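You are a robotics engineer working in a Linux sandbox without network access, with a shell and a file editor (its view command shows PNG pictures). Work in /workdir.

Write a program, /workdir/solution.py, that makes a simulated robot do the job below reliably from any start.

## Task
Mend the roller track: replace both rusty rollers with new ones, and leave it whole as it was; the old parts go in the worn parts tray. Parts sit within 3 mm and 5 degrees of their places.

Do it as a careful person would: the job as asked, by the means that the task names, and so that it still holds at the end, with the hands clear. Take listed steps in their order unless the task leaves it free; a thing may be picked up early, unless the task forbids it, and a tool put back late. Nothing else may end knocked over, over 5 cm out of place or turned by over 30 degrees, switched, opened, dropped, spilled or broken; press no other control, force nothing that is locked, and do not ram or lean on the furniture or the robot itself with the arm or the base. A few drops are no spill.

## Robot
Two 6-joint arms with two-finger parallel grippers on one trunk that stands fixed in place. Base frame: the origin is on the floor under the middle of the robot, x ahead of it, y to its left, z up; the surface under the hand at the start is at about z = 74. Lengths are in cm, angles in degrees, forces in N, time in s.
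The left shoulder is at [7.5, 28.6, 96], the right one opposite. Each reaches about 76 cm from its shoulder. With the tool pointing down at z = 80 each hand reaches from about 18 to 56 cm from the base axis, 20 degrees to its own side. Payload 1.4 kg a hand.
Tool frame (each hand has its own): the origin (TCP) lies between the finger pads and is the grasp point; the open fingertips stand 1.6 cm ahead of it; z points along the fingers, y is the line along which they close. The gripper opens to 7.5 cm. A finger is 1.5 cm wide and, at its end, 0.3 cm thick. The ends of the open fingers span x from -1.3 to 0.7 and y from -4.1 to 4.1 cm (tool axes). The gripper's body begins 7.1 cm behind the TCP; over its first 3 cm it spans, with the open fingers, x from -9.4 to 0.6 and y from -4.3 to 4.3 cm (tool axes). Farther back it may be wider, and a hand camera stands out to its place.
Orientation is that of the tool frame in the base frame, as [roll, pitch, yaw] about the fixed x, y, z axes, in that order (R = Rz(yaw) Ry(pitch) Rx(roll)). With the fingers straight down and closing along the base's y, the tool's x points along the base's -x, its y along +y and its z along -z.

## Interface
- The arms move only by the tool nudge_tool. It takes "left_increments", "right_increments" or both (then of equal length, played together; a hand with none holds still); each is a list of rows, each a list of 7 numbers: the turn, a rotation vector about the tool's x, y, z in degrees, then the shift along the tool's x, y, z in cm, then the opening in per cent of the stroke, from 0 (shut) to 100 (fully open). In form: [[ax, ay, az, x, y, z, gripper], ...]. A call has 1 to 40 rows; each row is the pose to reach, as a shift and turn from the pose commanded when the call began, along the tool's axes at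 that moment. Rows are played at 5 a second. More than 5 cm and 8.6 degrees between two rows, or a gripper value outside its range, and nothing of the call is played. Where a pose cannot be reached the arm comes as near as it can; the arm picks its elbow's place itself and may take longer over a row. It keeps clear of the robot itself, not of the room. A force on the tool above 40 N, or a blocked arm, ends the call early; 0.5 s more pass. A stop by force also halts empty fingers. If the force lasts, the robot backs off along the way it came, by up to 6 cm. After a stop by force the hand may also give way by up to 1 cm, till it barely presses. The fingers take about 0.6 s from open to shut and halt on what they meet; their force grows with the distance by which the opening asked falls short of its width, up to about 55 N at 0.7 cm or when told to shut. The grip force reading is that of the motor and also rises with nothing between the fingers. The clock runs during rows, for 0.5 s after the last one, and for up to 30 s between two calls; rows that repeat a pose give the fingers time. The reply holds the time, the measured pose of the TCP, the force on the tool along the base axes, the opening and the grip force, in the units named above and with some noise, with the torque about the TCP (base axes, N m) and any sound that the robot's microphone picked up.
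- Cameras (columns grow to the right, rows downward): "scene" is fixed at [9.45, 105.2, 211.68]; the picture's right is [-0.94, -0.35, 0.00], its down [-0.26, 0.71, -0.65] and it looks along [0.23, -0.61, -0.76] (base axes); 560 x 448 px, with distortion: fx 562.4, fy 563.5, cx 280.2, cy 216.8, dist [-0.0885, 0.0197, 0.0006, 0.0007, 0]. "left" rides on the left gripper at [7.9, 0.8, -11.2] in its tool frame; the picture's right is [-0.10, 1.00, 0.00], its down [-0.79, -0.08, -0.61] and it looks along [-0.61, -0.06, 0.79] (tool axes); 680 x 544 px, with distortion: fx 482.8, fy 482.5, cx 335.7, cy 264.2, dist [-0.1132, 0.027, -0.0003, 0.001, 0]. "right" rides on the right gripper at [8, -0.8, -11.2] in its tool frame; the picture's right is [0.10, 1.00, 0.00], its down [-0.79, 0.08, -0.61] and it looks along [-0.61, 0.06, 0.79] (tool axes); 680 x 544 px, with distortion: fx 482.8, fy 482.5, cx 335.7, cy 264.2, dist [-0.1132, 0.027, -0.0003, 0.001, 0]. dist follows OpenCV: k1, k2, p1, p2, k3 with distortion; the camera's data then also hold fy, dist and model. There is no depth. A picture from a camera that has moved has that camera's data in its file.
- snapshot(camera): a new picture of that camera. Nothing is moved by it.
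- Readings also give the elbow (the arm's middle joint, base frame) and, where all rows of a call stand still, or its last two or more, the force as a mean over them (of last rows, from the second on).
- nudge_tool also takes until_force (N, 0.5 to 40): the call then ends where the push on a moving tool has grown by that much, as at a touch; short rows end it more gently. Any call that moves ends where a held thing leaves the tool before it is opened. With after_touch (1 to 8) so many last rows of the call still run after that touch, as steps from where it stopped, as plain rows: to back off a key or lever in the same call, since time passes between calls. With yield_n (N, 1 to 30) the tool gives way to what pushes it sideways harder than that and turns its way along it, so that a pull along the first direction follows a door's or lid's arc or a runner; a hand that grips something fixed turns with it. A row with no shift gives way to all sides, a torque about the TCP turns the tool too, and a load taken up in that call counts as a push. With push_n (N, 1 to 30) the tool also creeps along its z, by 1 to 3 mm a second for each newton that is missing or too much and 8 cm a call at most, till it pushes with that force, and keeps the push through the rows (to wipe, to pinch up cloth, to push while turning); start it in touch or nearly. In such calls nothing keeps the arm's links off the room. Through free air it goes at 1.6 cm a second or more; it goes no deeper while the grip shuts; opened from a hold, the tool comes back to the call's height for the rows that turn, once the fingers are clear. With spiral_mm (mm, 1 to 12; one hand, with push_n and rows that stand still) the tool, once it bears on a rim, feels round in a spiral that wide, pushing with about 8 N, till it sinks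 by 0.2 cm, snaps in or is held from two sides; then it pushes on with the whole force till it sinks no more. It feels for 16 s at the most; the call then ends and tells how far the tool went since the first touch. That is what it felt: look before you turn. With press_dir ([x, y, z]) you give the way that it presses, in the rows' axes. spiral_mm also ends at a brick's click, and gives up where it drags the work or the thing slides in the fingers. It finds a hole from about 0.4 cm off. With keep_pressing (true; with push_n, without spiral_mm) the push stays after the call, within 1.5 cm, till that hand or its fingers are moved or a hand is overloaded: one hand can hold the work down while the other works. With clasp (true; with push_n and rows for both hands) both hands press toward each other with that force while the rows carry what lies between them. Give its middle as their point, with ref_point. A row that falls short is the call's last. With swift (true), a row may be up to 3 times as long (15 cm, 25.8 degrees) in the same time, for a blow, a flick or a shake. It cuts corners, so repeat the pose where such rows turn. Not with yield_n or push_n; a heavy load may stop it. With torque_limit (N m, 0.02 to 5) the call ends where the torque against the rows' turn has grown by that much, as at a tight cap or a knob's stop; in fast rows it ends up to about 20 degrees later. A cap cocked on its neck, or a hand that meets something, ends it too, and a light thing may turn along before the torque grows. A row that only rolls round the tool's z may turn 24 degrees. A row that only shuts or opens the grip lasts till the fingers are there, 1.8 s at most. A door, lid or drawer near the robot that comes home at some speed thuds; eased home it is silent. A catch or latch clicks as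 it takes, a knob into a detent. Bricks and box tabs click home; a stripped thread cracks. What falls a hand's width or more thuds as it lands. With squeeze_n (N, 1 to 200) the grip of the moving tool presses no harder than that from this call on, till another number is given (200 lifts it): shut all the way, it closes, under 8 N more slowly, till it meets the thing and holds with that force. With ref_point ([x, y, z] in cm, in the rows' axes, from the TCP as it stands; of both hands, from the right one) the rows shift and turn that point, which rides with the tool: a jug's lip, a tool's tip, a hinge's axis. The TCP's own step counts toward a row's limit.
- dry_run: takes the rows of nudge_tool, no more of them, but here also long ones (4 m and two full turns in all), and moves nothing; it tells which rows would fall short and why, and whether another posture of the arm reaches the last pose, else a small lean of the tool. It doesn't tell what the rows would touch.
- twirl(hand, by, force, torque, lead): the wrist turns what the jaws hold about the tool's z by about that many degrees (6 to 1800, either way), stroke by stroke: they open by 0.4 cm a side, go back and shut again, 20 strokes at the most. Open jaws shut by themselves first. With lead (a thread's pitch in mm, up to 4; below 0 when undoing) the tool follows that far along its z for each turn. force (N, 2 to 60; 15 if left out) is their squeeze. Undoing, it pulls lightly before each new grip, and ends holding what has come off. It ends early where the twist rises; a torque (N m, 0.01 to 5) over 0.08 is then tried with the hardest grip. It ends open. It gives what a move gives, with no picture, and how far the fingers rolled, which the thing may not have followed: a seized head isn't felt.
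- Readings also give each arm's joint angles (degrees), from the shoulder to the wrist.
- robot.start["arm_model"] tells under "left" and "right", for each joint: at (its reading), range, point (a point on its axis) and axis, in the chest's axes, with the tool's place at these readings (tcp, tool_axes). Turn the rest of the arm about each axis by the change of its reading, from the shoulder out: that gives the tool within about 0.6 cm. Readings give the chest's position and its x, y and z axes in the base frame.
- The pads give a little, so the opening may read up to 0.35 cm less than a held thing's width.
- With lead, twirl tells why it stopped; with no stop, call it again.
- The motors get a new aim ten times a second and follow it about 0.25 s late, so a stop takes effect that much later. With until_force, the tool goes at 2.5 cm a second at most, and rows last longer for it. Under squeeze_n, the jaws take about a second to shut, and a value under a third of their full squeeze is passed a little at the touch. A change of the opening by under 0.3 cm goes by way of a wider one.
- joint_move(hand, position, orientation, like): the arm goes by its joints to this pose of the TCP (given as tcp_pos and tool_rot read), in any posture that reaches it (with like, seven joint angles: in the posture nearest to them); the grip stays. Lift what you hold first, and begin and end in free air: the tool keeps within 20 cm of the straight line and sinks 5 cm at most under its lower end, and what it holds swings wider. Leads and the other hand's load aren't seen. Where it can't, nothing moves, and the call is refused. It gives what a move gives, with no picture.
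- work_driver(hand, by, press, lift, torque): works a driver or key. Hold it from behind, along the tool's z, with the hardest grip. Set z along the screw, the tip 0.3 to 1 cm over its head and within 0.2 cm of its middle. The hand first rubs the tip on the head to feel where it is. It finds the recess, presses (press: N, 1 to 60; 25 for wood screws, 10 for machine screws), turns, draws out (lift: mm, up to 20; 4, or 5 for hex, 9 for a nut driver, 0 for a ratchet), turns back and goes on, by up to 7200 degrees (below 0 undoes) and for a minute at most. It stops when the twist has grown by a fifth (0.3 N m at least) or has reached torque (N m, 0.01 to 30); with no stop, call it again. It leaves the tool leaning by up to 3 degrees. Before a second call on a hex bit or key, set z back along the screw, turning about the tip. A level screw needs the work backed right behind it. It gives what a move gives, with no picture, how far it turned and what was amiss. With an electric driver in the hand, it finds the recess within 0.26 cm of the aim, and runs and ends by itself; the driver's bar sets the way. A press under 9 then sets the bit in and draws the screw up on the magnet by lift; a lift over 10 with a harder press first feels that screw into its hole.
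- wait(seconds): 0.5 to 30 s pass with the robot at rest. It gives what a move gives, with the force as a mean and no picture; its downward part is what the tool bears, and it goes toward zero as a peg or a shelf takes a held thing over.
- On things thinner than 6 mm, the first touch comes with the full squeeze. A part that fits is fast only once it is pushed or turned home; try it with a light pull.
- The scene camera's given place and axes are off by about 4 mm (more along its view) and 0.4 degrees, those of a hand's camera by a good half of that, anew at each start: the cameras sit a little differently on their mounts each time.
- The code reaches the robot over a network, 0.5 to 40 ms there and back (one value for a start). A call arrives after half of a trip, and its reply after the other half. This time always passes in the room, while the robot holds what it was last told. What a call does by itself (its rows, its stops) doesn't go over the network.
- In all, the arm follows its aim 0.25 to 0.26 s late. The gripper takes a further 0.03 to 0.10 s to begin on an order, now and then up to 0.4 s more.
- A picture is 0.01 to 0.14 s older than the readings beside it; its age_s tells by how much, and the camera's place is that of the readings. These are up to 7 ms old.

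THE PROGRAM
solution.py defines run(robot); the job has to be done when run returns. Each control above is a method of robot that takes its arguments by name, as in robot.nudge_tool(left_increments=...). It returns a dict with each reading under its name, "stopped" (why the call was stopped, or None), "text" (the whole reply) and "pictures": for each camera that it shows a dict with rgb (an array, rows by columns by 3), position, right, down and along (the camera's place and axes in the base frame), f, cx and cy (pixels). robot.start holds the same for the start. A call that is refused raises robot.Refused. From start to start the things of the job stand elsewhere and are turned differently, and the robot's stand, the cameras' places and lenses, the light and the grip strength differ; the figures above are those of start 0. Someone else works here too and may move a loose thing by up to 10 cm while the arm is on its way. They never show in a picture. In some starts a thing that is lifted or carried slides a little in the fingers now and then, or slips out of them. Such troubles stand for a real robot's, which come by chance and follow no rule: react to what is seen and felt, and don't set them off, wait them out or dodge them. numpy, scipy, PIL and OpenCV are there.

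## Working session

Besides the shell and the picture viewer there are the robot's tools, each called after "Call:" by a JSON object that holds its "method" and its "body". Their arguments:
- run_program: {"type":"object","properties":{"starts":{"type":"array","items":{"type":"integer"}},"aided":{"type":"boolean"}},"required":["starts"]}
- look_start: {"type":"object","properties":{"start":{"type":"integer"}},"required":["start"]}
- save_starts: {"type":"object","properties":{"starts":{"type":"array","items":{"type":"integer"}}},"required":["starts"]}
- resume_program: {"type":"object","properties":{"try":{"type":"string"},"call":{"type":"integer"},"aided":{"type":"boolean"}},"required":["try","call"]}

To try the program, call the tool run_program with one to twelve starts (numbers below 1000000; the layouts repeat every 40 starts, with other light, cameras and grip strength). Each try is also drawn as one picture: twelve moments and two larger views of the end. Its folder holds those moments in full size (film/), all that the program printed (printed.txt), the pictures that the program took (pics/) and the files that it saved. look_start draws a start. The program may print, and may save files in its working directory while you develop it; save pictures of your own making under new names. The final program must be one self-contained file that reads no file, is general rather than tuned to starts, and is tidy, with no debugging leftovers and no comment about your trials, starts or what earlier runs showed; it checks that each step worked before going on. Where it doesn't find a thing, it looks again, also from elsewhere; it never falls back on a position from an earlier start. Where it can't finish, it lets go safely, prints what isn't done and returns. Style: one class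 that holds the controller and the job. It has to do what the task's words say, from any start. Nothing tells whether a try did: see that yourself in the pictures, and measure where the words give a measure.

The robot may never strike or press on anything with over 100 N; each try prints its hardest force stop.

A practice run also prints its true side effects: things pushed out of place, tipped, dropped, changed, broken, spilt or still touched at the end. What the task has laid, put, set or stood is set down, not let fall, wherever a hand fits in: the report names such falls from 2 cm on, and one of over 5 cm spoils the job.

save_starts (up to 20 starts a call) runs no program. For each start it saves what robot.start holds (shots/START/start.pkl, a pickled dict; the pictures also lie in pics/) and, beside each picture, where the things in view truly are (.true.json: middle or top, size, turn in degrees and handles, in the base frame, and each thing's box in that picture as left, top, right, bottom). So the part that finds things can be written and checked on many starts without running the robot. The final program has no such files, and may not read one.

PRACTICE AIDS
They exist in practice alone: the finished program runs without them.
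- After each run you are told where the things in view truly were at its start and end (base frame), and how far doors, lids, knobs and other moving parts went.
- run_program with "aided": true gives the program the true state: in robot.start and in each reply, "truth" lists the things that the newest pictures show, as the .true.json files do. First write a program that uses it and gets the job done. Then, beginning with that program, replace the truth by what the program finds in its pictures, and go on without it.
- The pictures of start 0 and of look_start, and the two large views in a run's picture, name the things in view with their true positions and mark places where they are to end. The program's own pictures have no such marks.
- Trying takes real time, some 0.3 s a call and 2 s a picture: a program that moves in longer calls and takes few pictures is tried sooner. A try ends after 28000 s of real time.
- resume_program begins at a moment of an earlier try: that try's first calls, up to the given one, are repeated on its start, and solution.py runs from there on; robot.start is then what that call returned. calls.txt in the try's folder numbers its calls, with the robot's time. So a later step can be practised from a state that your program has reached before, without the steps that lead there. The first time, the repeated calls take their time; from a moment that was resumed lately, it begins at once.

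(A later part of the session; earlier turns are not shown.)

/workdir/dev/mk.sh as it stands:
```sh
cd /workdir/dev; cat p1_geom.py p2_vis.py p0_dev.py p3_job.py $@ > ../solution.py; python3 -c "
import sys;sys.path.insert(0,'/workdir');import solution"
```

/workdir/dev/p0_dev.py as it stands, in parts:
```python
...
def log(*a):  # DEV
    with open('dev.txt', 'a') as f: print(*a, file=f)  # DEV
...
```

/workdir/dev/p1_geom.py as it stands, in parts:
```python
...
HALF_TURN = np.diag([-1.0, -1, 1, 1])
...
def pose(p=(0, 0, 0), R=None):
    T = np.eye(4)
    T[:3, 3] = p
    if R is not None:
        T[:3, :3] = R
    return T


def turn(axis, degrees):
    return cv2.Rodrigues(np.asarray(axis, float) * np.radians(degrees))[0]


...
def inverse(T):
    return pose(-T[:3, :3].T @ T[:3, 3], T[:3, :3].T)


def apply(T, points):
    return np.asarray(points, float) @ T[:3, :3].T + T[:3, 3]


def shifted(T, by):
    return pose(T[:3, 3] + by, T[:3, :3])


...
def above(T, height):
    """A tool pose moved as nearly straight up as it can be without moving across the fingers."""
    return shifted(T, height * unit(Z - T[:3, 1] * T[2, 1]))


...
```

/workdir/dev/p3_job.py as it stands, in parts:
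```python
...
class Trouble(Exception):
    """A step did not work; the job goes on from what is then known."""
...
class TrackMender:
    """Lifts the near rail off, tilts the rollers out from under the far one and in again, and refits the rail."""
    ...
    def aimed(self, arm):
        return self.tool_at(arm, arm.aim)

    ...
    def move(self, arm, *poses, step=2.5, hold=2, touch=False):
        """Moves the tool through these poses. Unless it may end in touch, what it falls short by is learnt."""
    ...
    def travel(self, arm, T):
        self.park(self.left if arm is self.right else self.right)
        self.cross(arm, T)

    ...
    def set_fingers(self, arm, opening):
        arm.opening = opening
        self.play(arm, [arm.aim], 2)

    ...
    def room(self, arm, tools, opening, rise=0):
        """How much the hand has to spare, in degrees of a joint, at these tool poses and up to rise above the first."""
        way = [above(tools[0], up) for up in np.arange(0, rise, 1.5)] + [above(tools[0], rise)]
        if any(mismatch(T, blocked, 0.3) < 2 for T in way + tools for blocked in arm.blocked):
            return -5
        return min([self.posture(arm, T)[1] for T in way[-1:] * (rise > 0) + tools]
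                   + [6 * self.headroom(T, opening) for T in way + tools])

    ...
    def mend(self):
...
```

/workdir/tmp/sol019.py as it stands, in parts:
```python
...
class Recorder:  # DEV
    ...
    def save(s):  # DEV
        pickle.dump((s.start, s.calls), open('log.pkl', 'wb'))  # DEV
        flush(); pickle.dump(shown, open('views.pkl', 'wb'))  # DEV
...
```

View /workdir/tmp/m.png

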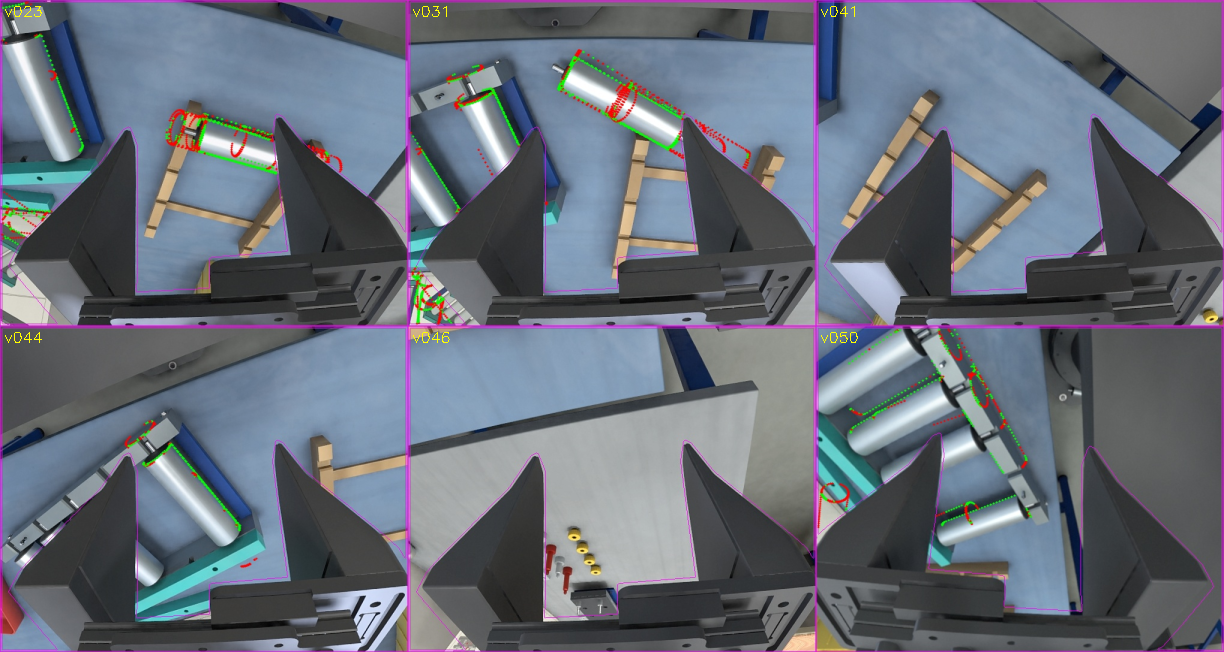

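```bash
cd /workdir/dev; : > fault.txt; cat > x_drag.py <<'EOF'


class Scenario(TrackMender):
    done = False
    def drop_at(self, arm, poses):
        part = arm.load
        T = max([P @ w for P in poses for w in (np.eye(4), HALF_TURN)], key=lambda T: min(self.room(arm, [T @ part.grip], 6, 5), 10))
        log('SCENARIO', self.kind, inverse(self.track)[:3] @ T[:, 3])
        self.travel(arm, shifted(T, 4 * Z) @ part.grip)
        self.move(arm, T @ part.grip)
        arm.load = None; arm.lift = 0.0; self.set_fingers(arm, part.width + 0.9); self.move(arm, above(self.aimed(arm), 4)); self.set_fingers(arm, 0)
        arm.load = part; self.done = True
        raise Trouble('scenario')
    def discard(self, arm):
        if not self.done and self.kind != 'rail':
            front = apply(inverse(self.track), self.loose_rail.T[:3, 3])[1] < 0
            self.drop_at(arm, {'bar': [self.track @ pose((x, 12.1 if front else -12.1, 8.2 if front else 6.0)) for x in (3, -3)],
                               'tray': [self.tray @ pose((0, s * 10.7, 5.4)) for s in (1, -1) if (self.tray[:3, 1] * s)[0] < 0],
                               'end': [self.track @ pose((19.2, 0, 6.0), turn(Z, 90))]}[self.kind])
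        TrackMender.discard(self, arm)
    def lay_aside(self, arm):
        if not self.done and self.kind == 'rail':
            self.drop_at(arm, [self.track @ pose((0, -11.1, 5.6))])
        TrackMender.lay_aside(self, arm)
    def next_step(self):
        if self.done and self.troubles and not self.stray and not any(a.load for a in self.arms) and self.loose_rail.aside and self.lane is not None:
            return False
        return TrackMender.next_step(self)


def run(robot):
    robot = Recorder(robot)
    try:
        kinds = open('/workdir/dev/kinds.txt').read().split()
        m = Scenario(robot); m.kind = np.random.default_rng().choice(kinds); m.mend()
    finally:
        robot.save()
EOF
echo "bar bar tray rail end" > kinds.txt; sh mk.sh x_drag.py
```

```text
(no output)
```

Call:
{"method": "run_program", "body": {"starts": [88,89,90,91,92,93,94,95]}}

```text
start 88: the program ran to its end; ended at 131 s after 66 calls; force stops 0; side effects: none; picture: runs/023_start88/film.png
truly, at the start (base frame, cm): track frame middle [41.0, -3.3, 77.0], turned -102.0 degrees; track roller middle [43.9, 9.6, 77.8], turned -102.0 degrees; track roller middle [28.8, 30.0, 76.8], turned 29.0 degrees; track roller middle [41.0, -3.3, 77.8], turned -102.0 degrees; track roller middle [34.5, 33.2, 76.8], turned 29.0 degrees; track roller middle [38.2, -16.1, 77.8], turned -102.0 degrees; guide rail middle [32.4, -1.3, 79.8], turned -102.0 degrees; guide rail middle [49.7, -5.2, 79.8], turned -102.0 degrees; rusty roller middle [42.4, 3.2, 77.8], turned -102.0 degrees; rusty roller middle [39.6, -9.7, 77.8], turned -102.0 degrees; worn parts tray top [37.3, -39.0, 74.4], turned -83.0 degrees; roller rest middle [37.5, 34.9, 75.6], turned 29.0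 degrees; worn parts tray middle [37.3, -39.0, 76.0], turned -83.0 degrees; leaflet middle [69.9, -6.7, 87.3], turned -81.0 degrees
truly, at the end (base frame, cm): track frame middle [41.0, -3.3, 77.0], turned -102.0 degrees; track roller middle [43.9, 9.7, 77.8], turned -102.0 degrees; track roller middle [28.8, 30.0, 76.8], turned 29.0 degrees; track roller middle [41.0, -3.2, 77.8], turned -102.0 degrees; track roller middle [34.5, 33.2, 76.8], turned 29.0 degrees; track roller middle [38.2, -16.1, 77.8], turned -102.0 degrees; guide rail middle [25.7, 6.2, 75.2], turned -93.0 degrees; guide rail middle [49.7, -5.2, 79.8], turned -102.0 degrees; rusty roller middle [37.4, -42.7, 76.4], turned 96.0 degrees; rusty roller middle [39.6, -9.7, 77.8], turned -102.0 degrees; worn parts tray top [37.3, -39.0, 74.4], turned -83.0 degrees; worn parts tray middle [37.3, -39.0, 76.0], turned -83.0 degrees; roller rest middle [37.5, 34.9, 75.6], turned 29.0 degrees
Trouble: scenario
Not done: slot 2 is empty; slot 4 still holds a rusty roller; not every rusty roller is in the tray; the near rail is off
END 131.2 16 1

start 89: the program ran to its end; ended at 635 s after 155 calls; force stops 4, the hardest at 40 N; side effects: none; picture: runs/023_start89/film.png
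truly, at the start (base frame, cm): track frame middle [42.0, -4.4, 77.0], turned -79.0 degrees; track roller middle [39.6, 8.6, 77.8], turned -79.0 degrees; track roller middle [28.6, 28.1, 76.8], turned 21.0 degrees; track roller middle [42.0, -4.4, 77.8], turned -79.0 degrees; track roller middle [34.8, 30.4, 76.8], turned 21.0 degrees; track roller middle [44.5, -17.4, 77.8], turned -79.0 degrees; guide rail middle [33.3, -6.0, 79.8], turned -79.0 degrees; guide rail middle [50.7, -2.8, 79.8], turned -79.0 degrees; rusty roller middle [40.8, 2.1, 77.8], turned -79.0 degrees; rusty roller middle [43.3, -10.9, 77.8], turned -79.0 degrees; worn parts tray top [41.5, -43.6, 74.4], turned -104.0 degrees; roller rest middle [37.9, 31.6, 75.6], turned 21.0 degrees; worn parts tray middle [41.5, -43.6, 76.0], turned -104.0 degrees; leaflet middle [69.1, -7.8, 87.3], turned -82.0 degrees
truly, at the end (base frame, cm): track frame middle [42.0, -4.4, 77.0], turned -79.0 degrees; track roller middle [39.6, 8.5, 77.8], turned -79.0 degrees; track roller middle [28.6, 28.1, 76.8], turned 21.0 degrees; track roller middle [42.1, -4.4, 77.8], turned -79.0 degrees; track roller middle [34.8, 30.4, 76.8], turned 21.0 degrees; track roller middle [44.5, -17.4, 77.8], turned -79.0 degrees; guide rail middle [31.1, -6.4, 75.2], turned -79.0 degrees; guide rail middle [50.7, -2.8, 79.8], turned -79.0 degrees; rusty roller middle [40.8, 2.0, 77.8], turned -79.0 degrees; rusty roller middle [43.3, -10.9, 77.8], turned -79.0 degrees; worn parts tray top [41.5, -43.6, 74.4], turned -104.0 degrees; roller rest middle [37.9, 31.6, 75.6], turned 21.0 degrees; worn parts tray middle [41.5, -43.6, 76.0], turned -104.0 degrees
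Trouble: scenario
Trouble: the part lay too close to another thing
Trouble: the part lay too close to another thing
Trouble: the left arm stopped: stopped in row 3 (left hand): the force on the tool passed its limit at 40 N (the readings are from after the stop); the commanded pose is now the measured one
Trouble: the right arm stopped: stopped in row 3 (right hand): the force on the tool passed its limit at 40 N (the readings are from after the stop); the commanded pose is now the measured one
Trouble: the right arm stopped: stopped in row 3 (right hand): the force on the tool passed its limit at 40 N (the readings are from after the stop); the commanded pose is now the measured one
Trouble: the part lay too close to another thing
Trouble: the part lay too close to another thing
Trouble: the part lay too close to another thing
Trouble: the right arm stopped: stopped in row 3 (right hand): the force on the tool passed its limit at 40 N (the readings are from after the stop); the commanded pose is now the measured one
Trouble: the part lay too close to another thing
Trouble: the part lay too close to another thing
Not done: slot 2 still holds a rusty roller; slot 4 still holds a rusty roller; not every rusty roller is in the tray; the near rail is off
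END 634.7 36 12

start 90: the program ran to its end; ended at 195 s after 96 calls; force stops 0; side effects: none; picture: runs/023_start90/film.png
truly, at the start (base frame, cm): track frame middle [39.6, -0.6, 77.0], turned -102.0 degrees; track roller middle [42.3, 12.3, 77.8], turned -102.0 degrees; track roller middle [35.9, 33.4, 76.8], turned 13.0 degrees; track roller middle [39.6, -0.6, 77.8], turned -102.0 degrees; track roller middle [42.3, 34.9, 76.8], turned 13.0 degrees; track roller middle [36.9, -13.5, 77.8], turned -102.0 degrees; guide rail middle [30.9, 1.2, 79.8], turned -102.0 degrees; guide rail middle [48.3, -2.4, 79.8], turned -102.0 degrees; rusty roller middle [41.0, 5.9, 77.8], turned -102.0 degrees; rusty roller middle [38.2, -7.0, 77.8], turned -102.0 degrees; worn parts tray top [44.9, -36.3, 74.4], turned -63.0 degrees; roller rest middle [45.6, 35.6, 75.6], turned 13.0 degrees; worn parts tray middle [44.9, -36.3, 76.0], turned -63.0 degrees
truly, at the end (base frame, cm): track frame middle [39.6, -0.6, 77.0], turned -102.0 degrees; track roller middle [42.3, 12.3, 77.8], turned -102.0 degrees; track roller middle [35.9, 33.4, 76.8], turned 13.0 degrees; track roller middle [39.6, -0.6, 77.8], turned -102.0 degrees; track roller middle [42.3, 34.9, 76.8], turned 13.0 degrees; track roller middle [36.9, -13.5, 77.8], turned -102.0 degrees; guide rail middle [54.5, -5.0, 75.2], turned -102.0 degrees; guide rail middle [48.3, -2.4, 79.8], turned -102.0 degrees; rusty roller middle [44.6, -40.6, 76.4], turned -63.0 degrees; rusty roller middle [38.2, -7.1, 77.8], turned -102.0 degrees; worn parts tray top [44.9, -36.3, 74.4], turned -63.0 degrees; roller rest middle [45.6, 35.6, 75.6], turned 13.0 degrees; worn parts tray middle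 [44.9, -36.3, 76.0], turned -63.0 degrees
Trouble: scenario
Trouble: the part lay too close to another thing
Trouble: the right arm stopped: stopped in row 9 (right hand): the held thing left the tool; the commanded pose is now the measured one
Not done: slot 2 is empty; slot 4 still holds a rusty roller; not every rusty roller is in the tray; the near rail is off
END 194.7 24 3

start 91: the program ran to its end; ended at 377 s after 174 calls; force stops 0; side effects: none; picture: runs/023_start91/film.png
truly, at the start (base frame, cm): track frame middle [43.2, -12.9, 77.0], turned -71.0 degrees; track roller middle [38.8, -0.4, 77.8], turned -71.0 degrees; track roller middle [29.8, 18.3, 76.8], turned 0.0 degrees; track roller middle [43.2, -12.9, 77.8], turned -71.0 degrees; track roller middle [36.4, 18.3, 76.8], turned 0.0 degrees; track roller middle [47.5, -25.4, 77.8], turned -71.0 degrees; guide rail middle [34.8, -15.8, 79.8], turned -71.0 degrees; guide rail middle [51.5, -10.0, 79.8], turned -71.0 degrees; rusty roller middle [41.0, -6.7, 77.8], turned -71.0 degrees; rusty roller middle [45.3, -19.1, 77.8], turned -71.0 degrees; worn parts tray top [36.4, -46.7, 74.4], turned -108.0 degrees; roller rest middle [39.8, 18.3, 75.6], turned 0.0 degrees; worn parts tray middle [36.4, -46.7, 76.0], turned -108.0 degrees; leaflet middle [75.7, -18.9, 87.3], turned -89.0 degrees
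truly, at the end (base frame, cm): track frame middle [43.2, -12.9, 77.0], turned -71.0 degrees; track roller middle [38.8, -0.5, 77.8], turned -71.0 degrees; track roller middle [29.8, 18.3, 76.8], turned 0.0 degrees; track roller middle [43.2, -12.9, 77.8], turned -71.0 degrees; track roller middle [36.4, 18.3, 76.8], turned 0.0 degrees; track roller middle [47.5, -25.4, 77.8], turned -71.0 degrees; guide rail middle [27.6, -17.3, 75.2], turned -67.0 degrees; guide rail middle [51.5, -10.0, 79.8], turned -71.0 degrees; rusty roller middle [34.6, -54.0, 76.0], turned 70.0 degrees; rusty roller middle [45.3, -19.2, 77.8], turned -71.0 degrees; worn parts tray top [38.1, -44.0, 74.4], turned -110.0 degrees; worn parts tray middle [38.1, -44.0, 76.0], turned -110.0 degrees; roller rest middle [39.8, 18.3, 75.6], turned 0.0 degrees
Trouble: scenario
Trouble: the part lay too close to another thing
Trouble: the part lay too close to another thing
Trouble: the fingers did not close on the part alone
Trouble: the fingers did not close on the part alone
Trouble: the part lay too close to another thing
Trouble: the fingers did not close on the part alone
Trouble: the fingers did not close on the part alone
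Trouble: the part lay too close to another thing
Trouble: a stray roller was not found
Not done: slot 2 is empty; slot 4 still holds a rusty roller; not every rusty roller is in the tray; the near rail is off
END 376.6 54 13

start 92: the program ran to its end; ended at 242 s after 137 calls; force stops 0; side effects: none; picture: runs/023_start92/film.png
truly, at the start (base frame, cm): track frame middle [51.3, -1.7, 77.0], turned -103.0 degrees; track roller middle [54.3, 11.1, 77.8], turned -103.0 degrees; track roller middle [37.8, 32.2, 76.8], turned 8.0 degrees; track roller middle [51.3, -1.7, 77.8], turned -103.0 degrees; track roller middle [44.3, 33.1, 76.8], turned 8.0 degrees; track roller middle [48.3, -14.6, 77.8], turned -103.0 degrees; guide rail middle [42.7, 0.3, 79.8], turned -103.0 degrees; guide rail middle [59.9, -3.8, 79.8], turned -103.0 degrees; rusty roller middle [52.8, 4.7, 77.8], turned -103.0 degrees; rusty roller middle [49.8, -8.1, 77.8], turned -103.0 degrees; worn parts tray top [45.2, -37.2, 74.4], turned -89.0 degrees; roller rest middle [47.7, 33.6, 75.6], turned 8.0 degrees; worn parts tray middle [45.2, -37.2, 76.0], turned -89.0 degrees
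truly, at the end (base frame, cm): track frame middle [51.3, -1.7, 77.0], turned -103.0 degrees; track roller middle [54.3, 11.1, 77.8], turned -103.0 degrees; track roller middle [37.8, 32.2, 76.8], turned 8.0 degrees; track roller middle [51.3, -1.8, 77.8], turned -103.0 degrees; track roller middle [44.3, 33.1, 76.8], turned 8.0 degrees; track roller middle [48.2, -14.6, 77.8], turned -103.0 degrees; guide rail middle [35.2, 2.4, 75.2], turned -103.0 degrees; guide rail middle [59.9, -3.8, 79.8], turned -103.0 degrees; rusty roller middle [38.1, -54.4, 76.0], turned -91.0 degrees; rusty roller middle [49.8, -8.2, 77.8], turned -103.0 degrees; worn parts tray top [45.2, -37.2, 74.4], turned -89.0 degrees; worn parts tray middle [45.2, -37.2, 76.0], turned -89.0 degrees; roller rest middle [47.7, 33.6, 75.6], turned 8.0 degrees
Trouble: the right hand cannot reach there
Trouble: the right hand cannot reach there
Trouble: the right arm stopped: stopped in row 37 (right hand): the held thing left the tool; the commanded pose is now the measured one
Trouble: the right hand cannot reach there
Trouble: the right hand cannot reach there
Trouble: the right hand cannot reach there
Trouble: the right hand cannot reach there
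Trouble: the right hand cannot reach there
Trouble: the right hand cannot reach there
Trouble: the right hand cannot reach there
Trouble: the right hand cannot reach there
Trouble: the right hand cannot reach there
Not done: slot 2 is empty; slot 4 still holds a rusty roller; not every rusty roller is in the tray; the near rail is off
END 241.9 34 12

start 93: the program ran to its end; ended at 301 s after 143 calls; force stops 0; side effects: none; picture: runs/023_start93/film.png
truly, at the start (base frame, cm): track frame middle [51.1, -9.5, 77.0], turned -89.0 degrees; track roller middle [51.0, 3.7, 77.8], turned -89.0 degrees; track roller middle [38.2, 31.3, 76.8], turned -27.0 degrees; track roller middle [51.1, -9.5, 77.8], turned -89.0 degrees; track roller middle [44.1, 28.3, 76.8], turned -27.0 degrees; track roller middle [51.3, -22.7, 77.8], turned -89.0 degrees; guide rail middle [42.3, -9.6, 79.8], turned -89.0 degrees; guide rail middle [60.0, -9.4, 79.8], turned -89.0 degrees; rusty roller middle [51.0, -2.9, 77.8], turned -89.0 degrees; rusty roller middle [51.2, -16.1, 77.8], turned -89.0 degrees; worn parts tray top [47.1, -42.6, 74.4], turned -92.0 degrees; roller rest middle [47.1, 26.8, 75.6], turned -27.0 degrees; worn parts tray middle [47.1, -42.6, 76.0], turned -92.0 degrees
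truly, at the end (base frame, cm): track frame middle [51.1, -9.5, 77.0], turned -89.0 degrees; track roller middle [51.0, 3.6, 77.8], turned -89.0 degrees; track roller middle [38.2, 31.3, 76.8], turned -27.0 degrees; track roller middle [51.1, -9.6, 77.8], turned -89.0 degrees; track roller middle [44.1, 28.3, 76.8], turned -27.0 degrees; track roller middle [51.3, -22.8, 77.8], turned -89.0 degrees; guide rail middle [34.3, -9.5, 75.2], turned -89.0 degrees; guide rail middle [60.0, -9.4, 79.8], turned -89.0 degrees; rusty roller middle [34.0, 13.6, 76.0], turned -90.0 degrees; rusty roller middle [51.2, -16.2, 77.8], turned -89.0 degrees; worn parts tray top [47.1, -42.6, 74.4], turned -92.0 degrees; worn parts tray middle [47.1, -42.6, 76.0], turned -92.0 degrees; roller rest middle [47.1, 26.8, 75.6], turned -27.0 degrees
Trouble: the right hand cannot reach there
Trouble: the right hand cannot reach there
Trouble: the right hand cannot reach there
Trouble: the right hand cannot reach there
Trouble: the right hand cannot reach there
Trouble: the right hand cannot reach there
Trouble: the right hand cannot reach there
Trouble: the right hand cannot reach there
Trouble: the right hand cannot reach there
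Trouble: the right hand cannot reach there
Trouble: the right hand cannot reach there
Trouble: the right hand cannot reach there
Not done: slot 2 is empty; slot 4 still holds a rusty roller; not every rusty roller is in the tray; the near rail is off
END 300.8 31 12

start 94: the program ran to its end; ended at 315 s after 158 calls; force stops 0; side effects: none; picture: runs/023_start94/film.png
truly, at the start (base frame, cm): track frame middle [50.6, -3.5, 77.0], turned -93.0 degrees; track roller middle [51.1, 9.7, 77.8], turned -93.0 degrees; track roller middle [44.3, 37.1, 76.8], turned -15.0 degrees; track roller middle [50.6, -3.5, 77.8], turned -93.0 degrees; track roller middle [50.7, 35.4, 76.8], turned -15.0 degrees; track roller middle [50.0, -16.7, 77.8], turned -93.0 degrees; guide rail middle [41.7, -3.1, 79.8], turned -93.0 degrees; guide rail middle [59.4, -3.9, 79.8], turned -93.0 degrees; rusty roller middle [50.8, 3.1, 77.8], turned -93.0 degrees; rusty roller middle [50.3, -10.1, 77.8], turned -93.0 degrees; worn parts tray top [49.0, -39.0, 74.4], turned -99.0 degrees; roller rest middle [54.0, 34.5, 75.6], turned -15.0 degrees; worn parts tray middle [49.0, -39.0, 76.0], turned -99.0 degrees
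truly, at the end (base frame, cm): track frame middle [50.6, -3.5, 77.0], turned -93.0 degrees; track roller middle [51.1, 9.7, 77.8], turned -93.0 degrees; track roller middle [44.3, 37.1, 76.8], turned -15.0 degrees; track roller middle [50.5, -3.5, 77.8], turned -93.0 degrees; track roller middle [50.7, 35.4, 76.8], turned -15.0 degrees; track roller middle [50.0, -16.7, 77.8], turned -93.0 degrees; guide rail middle [34.1, -2.8, 75.2], turned -92.0 degrees; guide rail middle [59.4, -3.9, 79.8], turned -93.0 degrees; rusty roller middle [47.8, -47.2, 76.0], turned 81.0 degrees; rusty roller middle [50.3, -10.1, 77.8], turned -93.0 degrees; worn parts tray top [50.5, -36.9, 74.4], turned -99.0 degrees; worn parts tray middle [50.5, -36.9, 76.0], turned -99.0 degrees; roller rest middle [54.0, 34.5, 75.6], turned -15.0 degrees
Trouble: scenario
Trouble: the part lay too close to another thing
Trouble: the part lay too close to another thing
Trouble: the part lay too close to another thing
Trouble: the fingers did not close on the part alone
Trouble: the part is not where it was
Trouble: the part is not where it was
Trouble: the part is not where it was
Trouble: the part is not where it was
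Trouble: the part is not where it was
Trouble: the part is not where it was
Trouble: the part is not where it was
Not done: slot 2 is empty; slot 4 still holds a rusty roller; not every rusty roller is in the tray; the near rail is off
END 315.4 46 12

start 95: the program ran to its end; ended at 246 s after 143 calls; force stops 0; side effects: none; picture: runs/023_start95/film.png
truly, at the start (base frame, cm): track frame middle [51.0, -18.6, 77.0], turned -81.0 degrees; track roller middle [49.0, -5.6, 77.8], turned -81.0 degrees; track roller middle [42.9, 18.9, 76.8], turned 12.0 degrees; track roller middle [51.0, -18.6, 77.8], turned -81.0 degrees; track roller middle [49.3, 20.3, 76.8], turned 12.0 degrees; track roller middle [53.0, -31.7, 77.8], turned -81.0 degrees; guide rail middle [42.3, -19.9, 79.8], turned -81.0 degrees; guide rail middle [59.8, -17.3, 79.8], turned -81.0 degrees; rusty roller middle [50.0, -12.1, 77.8], turned -81.0 degrees; rusty roller middle [52.0, -25.1, 77.8], turned -81.0 degrees; worn parts tray top [51.7, -53.6, 74.4], turned -101.0 degrees; roller rest middle [52.6, 21.0, 75.6], turned 12.0 degrees
truly, at the end (base frame, cm): track frame middle [51.0, -18.6, 77.0], turned -81.0 degrees; track roller middle [49.0, -5.6, 77.8], turned -81.0 degrees; track roller middle [42.9, 18.9, 76.8], turned 12.0 degrees; track roller middle [51.0, -18.7, 77.8], turned -81.0 degrees; track roller middle [49.3, 20.3, 76.8], turned 12.0 degrees; track roller middle [53.0, -31.7, 77.8], turned -81.0 degrees; guide rail middle [36.3, -32.1, 75.2], turned -91.0 degrees; guide rail middle [59.8, -17.3, 79.8], turned -81.0 degrees; rusty roller middle [43.7, 4.4, 76.0], turned -89.0 degrees; rusty roller middle [52.0, -25.2, 77.8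], turned -81.0 degrees; worn parts tray top [51.7, -53.6, 74.4], turned -101.0 degrees; worn parts tray middle [51.7, -53.6, 76.0], turned -101.0 degrees; roller rest middle [52.6, 21.0, 75.6], turned 12.0 degrees
Trouble: the right hand cannot reach there
Trouble: the right hand cannot reach there
Trouble: the right hand cannot reach there
Trouble: the right hand cannot reach there
Trouble: the right hand cannot reach there
Trouble: the right hand cannot reach there
Trouble: the right hand cannot reach there
Trouble: the right hand cannot reach there
Trouble: the right hand cannot reach there
Trouble: the right hand cannot reach there
Trouble: the right hand cannot reach there
Trouble: the right hand cannot reach there
Not done: slot 2 is empty; slot 4 still holds a rusty roller; not every rusty roller is in the tray; the near rail is off
END 246.3 36 12
```

```bash
cd /workdir/dev; for s in 89 91 94; do echo == $s; awk '/SCENARIO/{f=1} f' ../runs/023_start$s/dev.txt | grep -E "SCEN|PICK|DRAG|TROUBLE|STOPPED|search|move" | cut -c1-150 | head -42; done
```

```text
== 89
SCENARIO rail [  0.  -11.1   5.6]
  move r t 44.6 at [32.03 -9.4  84.56] off [ 0.18  0.23  0.08  0.51 -0.3  -0.1 ] F [-0.3, -0.2, -1.2] w 1.84
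  move r t 45.9 at [31.89 -9.49 80.59] off [ 0.04  0.14  0.11  0.4  -0.23 -0.16] F [0.3, 0.5, -0.2] w 1.84
  move r t 48.3 at [31.75 -9.76 84.53] off [-0.1  -0.13  0.05 -0.38  0.22  0.07] F [1.1, 0.9, 0.0] w 2.74
TROUBLE scenario
  move r t 52.1 at [ 28.99 -13.05  98.9 ] off [-0.12 -0.07 -0.1  -0.35  0.21  0.05] F [-0.5, -0.4, -1.0] w 7.49
search the rail 7 [31.11 -6.28] [31.18 -6.15 74.8 ]
PICK right 1 [31.18 -6.15 74.8 ] -78.52472123026875 [3.7 0.  0.9] 0.0
  move r t 84.3 at [31.99 -9.74 82.83] off [-0.09  0.02 -0.29 -0.09  0.15  0.21] F [-0.1, -0.2, 1.8] w 3.06
  move r t 86.7 at [31.87 -9.48 80.35] off [-0.15 -0.49  1.57 -1.08  0.1  -0.14] F [-2.9, -1.8, 9.8] w 3.02
DRAG [-0.97 -0.19  0.15]
  move r t 89.9 at [33.02 -9.04 80.06] off [ 0.83 -0.22  2.3  -0.79 -1.84 -0.15] F [-0.5, 0.5, 14.3] w 0.0
  move r t 91.4 at [33.01 -9.01 79.94] off [ 0.82 -0.19  3.18 -0.79 -1.84 -0.15] F [0.3, 0.1, 23.7] w 0.0
  move r t 94.7 at [32.59 -8.82 80.06] off [ 3.7   0.65  2.8   0.81 -8.74  0.3 ] F [4.4, -0.5, 17.4] w 0.0
  move r t 96.7 at [28.89 -9.69 81.97] off [ 0.   -0.22 -0.3  -0.38  0.46  0.39] F [-0.3, -0.7, -1.5] w 0.0
TROUBLE the part lay too close to another thing
  move r t 99.5 at [29.8  -9.44 88.06] off [ 0.05 -0.14 -0.14 -0.25  0.3  -0.12] F [0.4, 0.1, -0.6] w 1.51
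  move r t 103.0 at [23.86 -7.1  98.85] off [-0.09  0.02 -0.15 -0.02  0.32 -0.04] F [1.6, -0.2, -0.5] w 7.49
search the rail 10 [30.71 -5.32] [31.1  -6.17 75.22]
PICK right 1 [31.1  -6.17 75.22] -78.68644730249709 [3.7 0.  0.9] -14.0
  move r t 136.5 at [31.92 -9.7  83.44] off [ 0.01  0.09 -0.16  0.17  0.18 -0.1 ] F [-0.4, 0.5, 0.6] w 3.02
  move r t 138.8 at [31.7  -9.   80.26] off [-0.03 -0.06  1.33 -0.36  0.3  -0.74] F [-2.3, -1.8, 14.5] w 2.99
DRAG [-0.98 -0.19 -0.04]
  move r t 141.9 at [32.72 -8.63 80.19] off [ 0.72  0.29  1.88  0.12 -1.6  -0.57] F [-1.8, -1.8, 20.4] w 0.0
  move r t 143.4 at [32.7  -8.68 80.05] off [ 0.69  0.25  2.74  0.05 -1.81 -0.62] F [-4.1, -3.9, 28.0] w 0.0
  move r t 146.7 at [32.35 -8.59 80.13] off [ 3.69  0.99  2.97  1.93 -8.73 -0.66] F [-0.5, -3.4, 21.9] w 0.0
  move r t 148.6 at [28.73 -9.89 81.92] off [ 0.06 -0.3  -0.24 -0.79 -0.19  0.19] F [-0.4, 0.2, -1.7] w 0.0
TROUBLE the part lay too close to another thing
  move r t 151.5 at [28.5  -9.83 88.  ] off [ 0.09 -0.19 -0.15 -0.5  -0.14  0.08] F [-0.1, 0.1, -0.7] w 1.51
  move r t 155.6 at [ 25.85 -10.17  98.79] off [-0.17  0.09 -0.21  0.24  0.76  0.33] F [-1.1, -2.1, -0.9] w 7.45
search the rail 13 [31.   -5.34] [31.15 -6.24 74.96]
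PICK left 1 [31.15 -6.24 74.96] 101.78313184101178 [3.7 0.  0.9] -14.0
  move r t 190.5 at [ 26.02 -41.98  99.91] off [ 0.02  0.02 -0.09 -0.05  0.34  0.23] F [1.0, 0.1, 0.4] w 7.45
  move l t 195.8 at [30.62 -2.81 83.47] off [ 0.09 -0.19  0.01 -0.26 -0.06 -0.19] F [-0.2, -0.6, 0.4] w 3.1
STOPPED 197.7 [30.58 -2.89 80.64] [ -3.24 -11.09   6.64] None stopped in row 3 (left hand): the force on the tool passed its limit at 40 N (the readin
TROUBLE the left arm stopped: stopped in row 3 (left hand): the force on the tool passed its limit at 40 N (the readings are from after the stop); the
  move l t 200.6 at [30.55 -2.53 86.43] off [-0.2   0.32 -0.2  -0.07  0.61 -0.04] F [0.0, -0.2, -1.2] w 4.61
  move l t 205.9 at [ 25.9   41.94 100.05] off [-0.1  -0.06  0.05  0.13  0.36  0.18] F [-0.4, -0.3, -0.3] w 4.61
  move r t 210.6 at [ 29.4  -13.22  98.51] off [ 0.29  0.11 -0.49  0.24  0.35  0.03] F [-0.7, -0.5, -0.5] w 7.45
search the rail 15 [31.16 -6.63] [31.16 -6.13 74.83]
PICK right 1 [31.16 -6.13 74.83] -78.52135598751278 [3.7 0.  0.9] 0.0
  move r t 242.3 at [32.05 -9.71 82.95] off [ 0.08  0.05 -0.2   0.18  0.04  0.09] F [0.7, -0.5, 0.5] w 3.02
== 91
SCENARIO tray [ 38.01 -24.91   5.4 ]
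  move r t 76.7 at [ 32.54 -56.38  83.65] off [-0.04 -0.24  0.12 -0.3  -0.08 -0.35] F [0.2, -0.8, -1.8] w 3.94
  move r t 78.0 at [ 32.62 -56.55  79.88] off [ 0.05 -0.41  0.34 -0.31 -0.41 -0.21] F [-0.7, 0.7, 1.0] w 3.94
  move r t 80.4 at [ 32.57 -56.18  83.73] off [-0.01 -0.04  0.19  0.14 -0.13 -0.1 ] F [-0.1, -0.8, -0.6] w 4.84
TROUBLE scenario
  move r t 84.7 at [ 32.57 -56.06  89.4 ] off [-0.01  0.08 -0.14  0.03  0.12  0.01] F [0.5, -0.1, -0.8] w 1.48
  move r t 87.7 at [ 28.92 -46.21  99.01] off [-0.08  0.02  0.01 -0.09  0.    0.14] F [-0.7, 0.0, -0.2] w 7.45
search the tray 11 [ 36. -46.] [ 36. -46.  74.]
  move r t 90.0 at [ 25.8  -54.44  98.92] off [-0.14  0.05 -0.08 -0.11  0.46 -0.11] F [-1.2, 1.3, -0.3] w 7.45
search a stray roller 12 [ 32.71 -56.25] [ 32.46 -56.48  76.14]
PICK right 2 [ 32.46 -56.48  76.14] 161.6066394809761 [0.  0.  0.3] -25.0
  move r t 101.2 at [ 32.45 -56.69  83.92] off [-0.01 -0.21 -0.02 -0.1  -0.1   0.17] F [-0.3, 0.7, 0.8] w 5.15
  move r t 103.5 at [ 33.15 -56.93  80.33] off [ 0.12  0.    0.02 -0.19 -0.05  0.37] F [-0.8, 1.1, 1.0] w 5.15
DRAG [0.31 0.95 0.  ]
  move r t 106.8 at [ 32.76 -57.1   80.63] off [-0.04  0.09 -0.11  0.35  0.39  0.01] F [0.8, -0.2, -1.1] w 0.0
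  move r t 108.3 at [ 32.5  -56.9   79.84] off [-0.29  0.29  0.1   0.79  0.56 -0.13] F [-1.1, 0.9, 7.1] w 0.0
  move r t 111.6 at [ 33.35 -53.59  79.15] off [-0.5   0.36 -0.6   0.8   1.56 -0.06] F [1.8, -2.3, -0.4] w 0.0
  move r t 113.5 at [ 33.75 -53.8   84.61] off [-0.1   0.15 -0.14 -0.05  0.48  0.02] F [-0.3, 0.1, -1.2] w 0.0
TROUBLE the part lay too close to another thing
  move r t 116.8 at [ 30.57 -49.55  98.53] off [-0.08  0.17 -0.47  0.48  0.32  0.03] F [-0.5, 1.0, -1.0] w 7.49
search a stray roller 15 [ 32.46 -56.48] [ 32.87 -55.63  76.11]
PICK right 2 [ 32.87 -55.63  76.11] 162.42930646350558 [0.  0.  0.3] -25.0
  move r t 128.2 at [ 33.04 -55.74  84.11] off [ 0.17 -0.11  0.2  -0.03 -0.41 -0.05] F [0.3, 0.5, -0.2] w 5.11
  move r t 130.5 at [ 33.81 -55.65  79.74] off [-0.03  0.23 -0.07  0.3   0.09  0.  ] F [-1.1, 0.7, 0.7] w 5.11
DRAG [ 0.31  0.95 -0.  ]
  move r t 133.8 at [ 33.88 -56.18  80.27] off [ 0.07 -0.03  0.08  0.2  -0.05  0.01] F [1.4, -0.3, -0.8] w 0.0
  move r t 135.3 at [ 33.65 -55.99  79.77] off [-0.16  0.16  0.58  0.49  0.27  0.  ] F [-1.5, 2.1, 10.0] w 0.0
  move r t 138.6 at [ 34.44 -53.14  78.81] off [-0.41 -0.23 -0.38 -0.42  1.37 -0.35] F [0.1, -2.0, -0.2] w 0.0
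  move r t 140.5 at [ 34.85 -52.91  84.2 ] off [ 0.    0.    0.01 -0.32  0.28 -0.07] F [-0.9, 0.0, -1.3] w 0.0
TROUBLE the part lay too close to another thing
  move r t 143.4 at [ 34.78 -52.84  90.22] off [-0.07  0.07  0.02 -0.47  0.12 -0.21] F [-0.4, 0.5, -1.6] w 1.48
  move r t 146.1 at [ 27.69 -50.76  99.02] off [-0.12  0.03  0.02  0.21  0.05  0.03] F [-1.0, 1.4, -0.8] w 7.49
search a stray roller 18 [ 32.87 -55.63] [ 33.37 -55.12  76.13]
PICK right 2 [ 33.37 -55.12  76.13] 161.85991697865546 [0.  0.  0.3] -25.0
  move r t 155.4 at [ 33.39 -55.4   83.94] off [ 0.03 -0.27  0.01  0.   -0.15 -0.07] F [-0.1, 0.1, 0.6] w 6.2
  move r t 157.7 at [ 33.87 -55.25  79.89] off [ 0.08  0.11 -0.14  0.49  0.13  0.2 ] F [-0.4, -0.3, 0.8] w 6.2
  move r t 160.4 at [ 33.63 -55.29  76.21] off [ 0.07 -0.13 -0.01  0.1  -0.03  0.04] F [0.3, 0.7, 0.8] w 6.2
TROUBLE the fingers did not close on the part alone
  move r t 169.3 at [ 33.65 -55.19  82.26] off [ 0.09 -0.03  0.04  0.05 -0.44 -0.13] F [-0.9, -0.9, -1.0] w 5.69
  move r t 172.3 at [ 26.55 -53.52  98.92] off [ 0.01  0.08 -0.08  0.3   0.05 -0.18] F [-1.6, 1.4, -0.6] w 7.49
search a stray roller 21 [ 33.37 -55.12] [ 33.3  -54.92  76.13]
PICK right 2 [ 33.3  -54.92  76.13] 161.6774300782282 [-2.5  0.   0.4] -29.999999999999996
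== 94
SCENARIO tray [46.68 -2.07  5.4 ]
  move r t 80.3 at [ 44.87 -49.57  83.77] off [-0.03 -0.31  0.25 -0.25 -0.01 -0.33] F [-0.1, -0.3, -1.5] w 3.91
  move r t 81.6 at [ 44.84 -49.55  79.41] off [-0.06 -0.28 -0.11 -0.07  0.18 -0.22] F [-0.3, -0.5, -2.5] w 3.91
  move r t 84.1 at [ 45.   -49.39  83.72] off [ 0.1  -0.13  0.19 -0.29 -0.4   0.08] F [-0.9, 0.2, -1.2] w 4.83
TROUBLE scenario
  move r t 88.3 at [ 44.83 -49.29  89.67] off [-0.07 -0.02  0.15 -0.18 -0.21 -0.06] F [0.1, -0.1, -0.9] w 1.5
  move r t 90.8 at [ 38.52 -42.1   97.58] off [ 0.21  0.21  0.13 -0.05 -0.59 -0.15] F [-0.3, -0.3, -0.3] w 7.51
search the tray 11 [ 48.5 -39. ] [ 48.5 -38.5  74. ]
  move r t 93.0 at [ 36.18 -50.61  97.23] off [-0.1  -0.09 -0.22  0.02  0.25 -0.09] F [-1.2, 0.1, -0.2] w 7.51
search a stray roller 12 [ 46.97 -49.71] [ 46.46 -49.84  75.52]
PICK right 2 [ 46.46 -49.84  75.52] 170.89308583098372 [0.  0.  0.3] -29.999999999999996
  move r t 101.9 at [ 46.39 -49.77  83.05] off [-0.07  0.07 -0.27  0.22  0.26  0.32] F [-0.6, 0.2, 0.3] w 5.1
  move r t 104.3 at [ 47.03 -49.77  79.63] off [ 0.05 -0.06 -0.05 -0.19 -0.5   0.25] F [-2.5, 0.4, 1.7] w 5.1
DRAG [ 0.16  0.99 -0.  ]
  move r t 107.6 at [ 46.67 -49.95  80.35] off [ 0.08  0.1   0.1  -0.24  0.06 -0.21] F [1.9, -0.9, -0.1] w 0.0
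  move r t 109.1 at [ 46.26 -49.78  79.56] off [-0.33  0.27  0.31  0.57  0.4  -0.07] F [-1.3, 1.0, 7.1] w 0.0
  move r t 112.5 at [ 46.47 -46.65  78.91] off [-0.65  0.04 -0.35  0.22  1.56 -0.1 ] F [0.9, -1.0, 1.3] w 0.0
  move r t 114.4 at [ 47.17 -46.55  84.35] off [ 0.05  0.15  0.09 -0.22  0.28 -0.07] F [-0.1, -0.8, -0.9] w 0.0
TROUBLE the part lay too close to another thing
  move r t 117.3 at [ 47.18 -46.59  90.29] off [ 0.06  0.11  0.04 -0.31  0.18 -0.11] F [-1.2, 0.5, -0.7] w 1.5
  move r t 121.0 at [ 40.36 -40.94  97.43] off [-0.14  0.   -0.02  0.25 -0.06  0.12] F [0.1, -0.5, -0.9] w 7.51
search a stray roller 15 [ 46.46 -49.84] [ 46.67 -48.76  75.62]
PICK right 2 [ 46.67 -48.76  75.62] 171.83356528994491 [0.  0.  0.3] -29.999999999999996
  move r t 128.9 at [ 46.72 -48.73  83.24] off [ 0.04  0.04 -0.18  0.45  0.33 -0.12] F [-1.0, -0.1, 0.3] w 5.1
  move r t 131.2 at [ 48.31 -49.01  79.6 ] off [ 0.24  0.    0.61 -0.05 -0.83 -0.09] F [-2.7, 0.6, 2.5] w 5.1
  move r t 133.4 at [ 47.57 -48.69  79.47] off [ 0.33 -0.07  0.09 -0.16 -1.04 -0.06] F [1.0, -1.3, -1.2] w 5.1
DRAG [ 0.15  0.99 -0.  ]
  move r t 136.7 at [ 46.81 -48.99  79.95] off [-0.01  0.11 -0.21  0.26  0.02 -0.07] F [2.2, -0.3, 0.4] w 0.0
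  move r t 138.2 at [ 46.57 -49.05  79.57] off [-0.24  0.06  0.41  0.25  0.24  0.22] F [-2.3, 2.1, 9.3] w 0.0
  move r t 141.6 at [ 46.88 -46.11  78.88] off [-0.46 -0.37 -0.28 -0.45  1.01 -0.31] F [0.9, -2.4, 0.0] w 0.0
  move r t 143.5 at [ 47.4  -45.8   83.99] off [ 0.06 -0.06 -0.17 -0.49  0.19 -0.1 ] F [-0.8, -0.8, -1.1] w 0.0
TROUBLE the part lay too close to another thing
  move r t 146.4 at [ 47.38 -45.77  90.22] off [ 0.04 -0.02  0.06 -0.11  0.46 -0.2 ] F [0.0, 0.1, -1.1] w 1.5
  move r t 148.7 at [ 36.89 -44.15  97.27] off [-0.05  0.13 -0.18  0.31 -0.08  0.14] F [0.6, 0.7, -1.3] w 7.51
search a stray roller 19 [ 46.67 -48.76] [ 47.01 -48.6   75.46]
PICK right 2 [ 47.01 -48.6   75.46] 171.29825078180914 [0.  0.  0.3] -29.999999999999996
  move r t 159.1 at [ 46.85 -48.91  83.47] off [-0.16 -0.31  0.21  0.14  0.41  0.01] F [0.1, 0.9, 1.8] w 5.1
  move r t 161.3 at [ 48.03 -48.62  79.6 ] off [ 0.02 -0.04  0.47 -0.05 -0.22  0.21] F [-2.6, 0.0, 2.2] w 5.1
DRAG [0.14 0.99 0.  ]
  move r t 164.5 at [ 48.07 -48.81  79.69] off [ 0.16 -0.02  0.27 -0.11 -0.38  0.07] F [0.9, -0.7, -0.6] w 0.0
  move r t 166.0 at [ 48.27 -49.5   79.54] off [ 0.36 -0.72  1.13 -0.78 -1.54 -0.51] F [-2.2, -0.8, 7.7] w 0.0
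  move r t 169.3 at [ 49.02 -45.66  79.38] off [ 0.63 -0.24  0.96 -0.79 -1.63 -0.25] F [1.5, 0.3, 3.8] w 0.0
```

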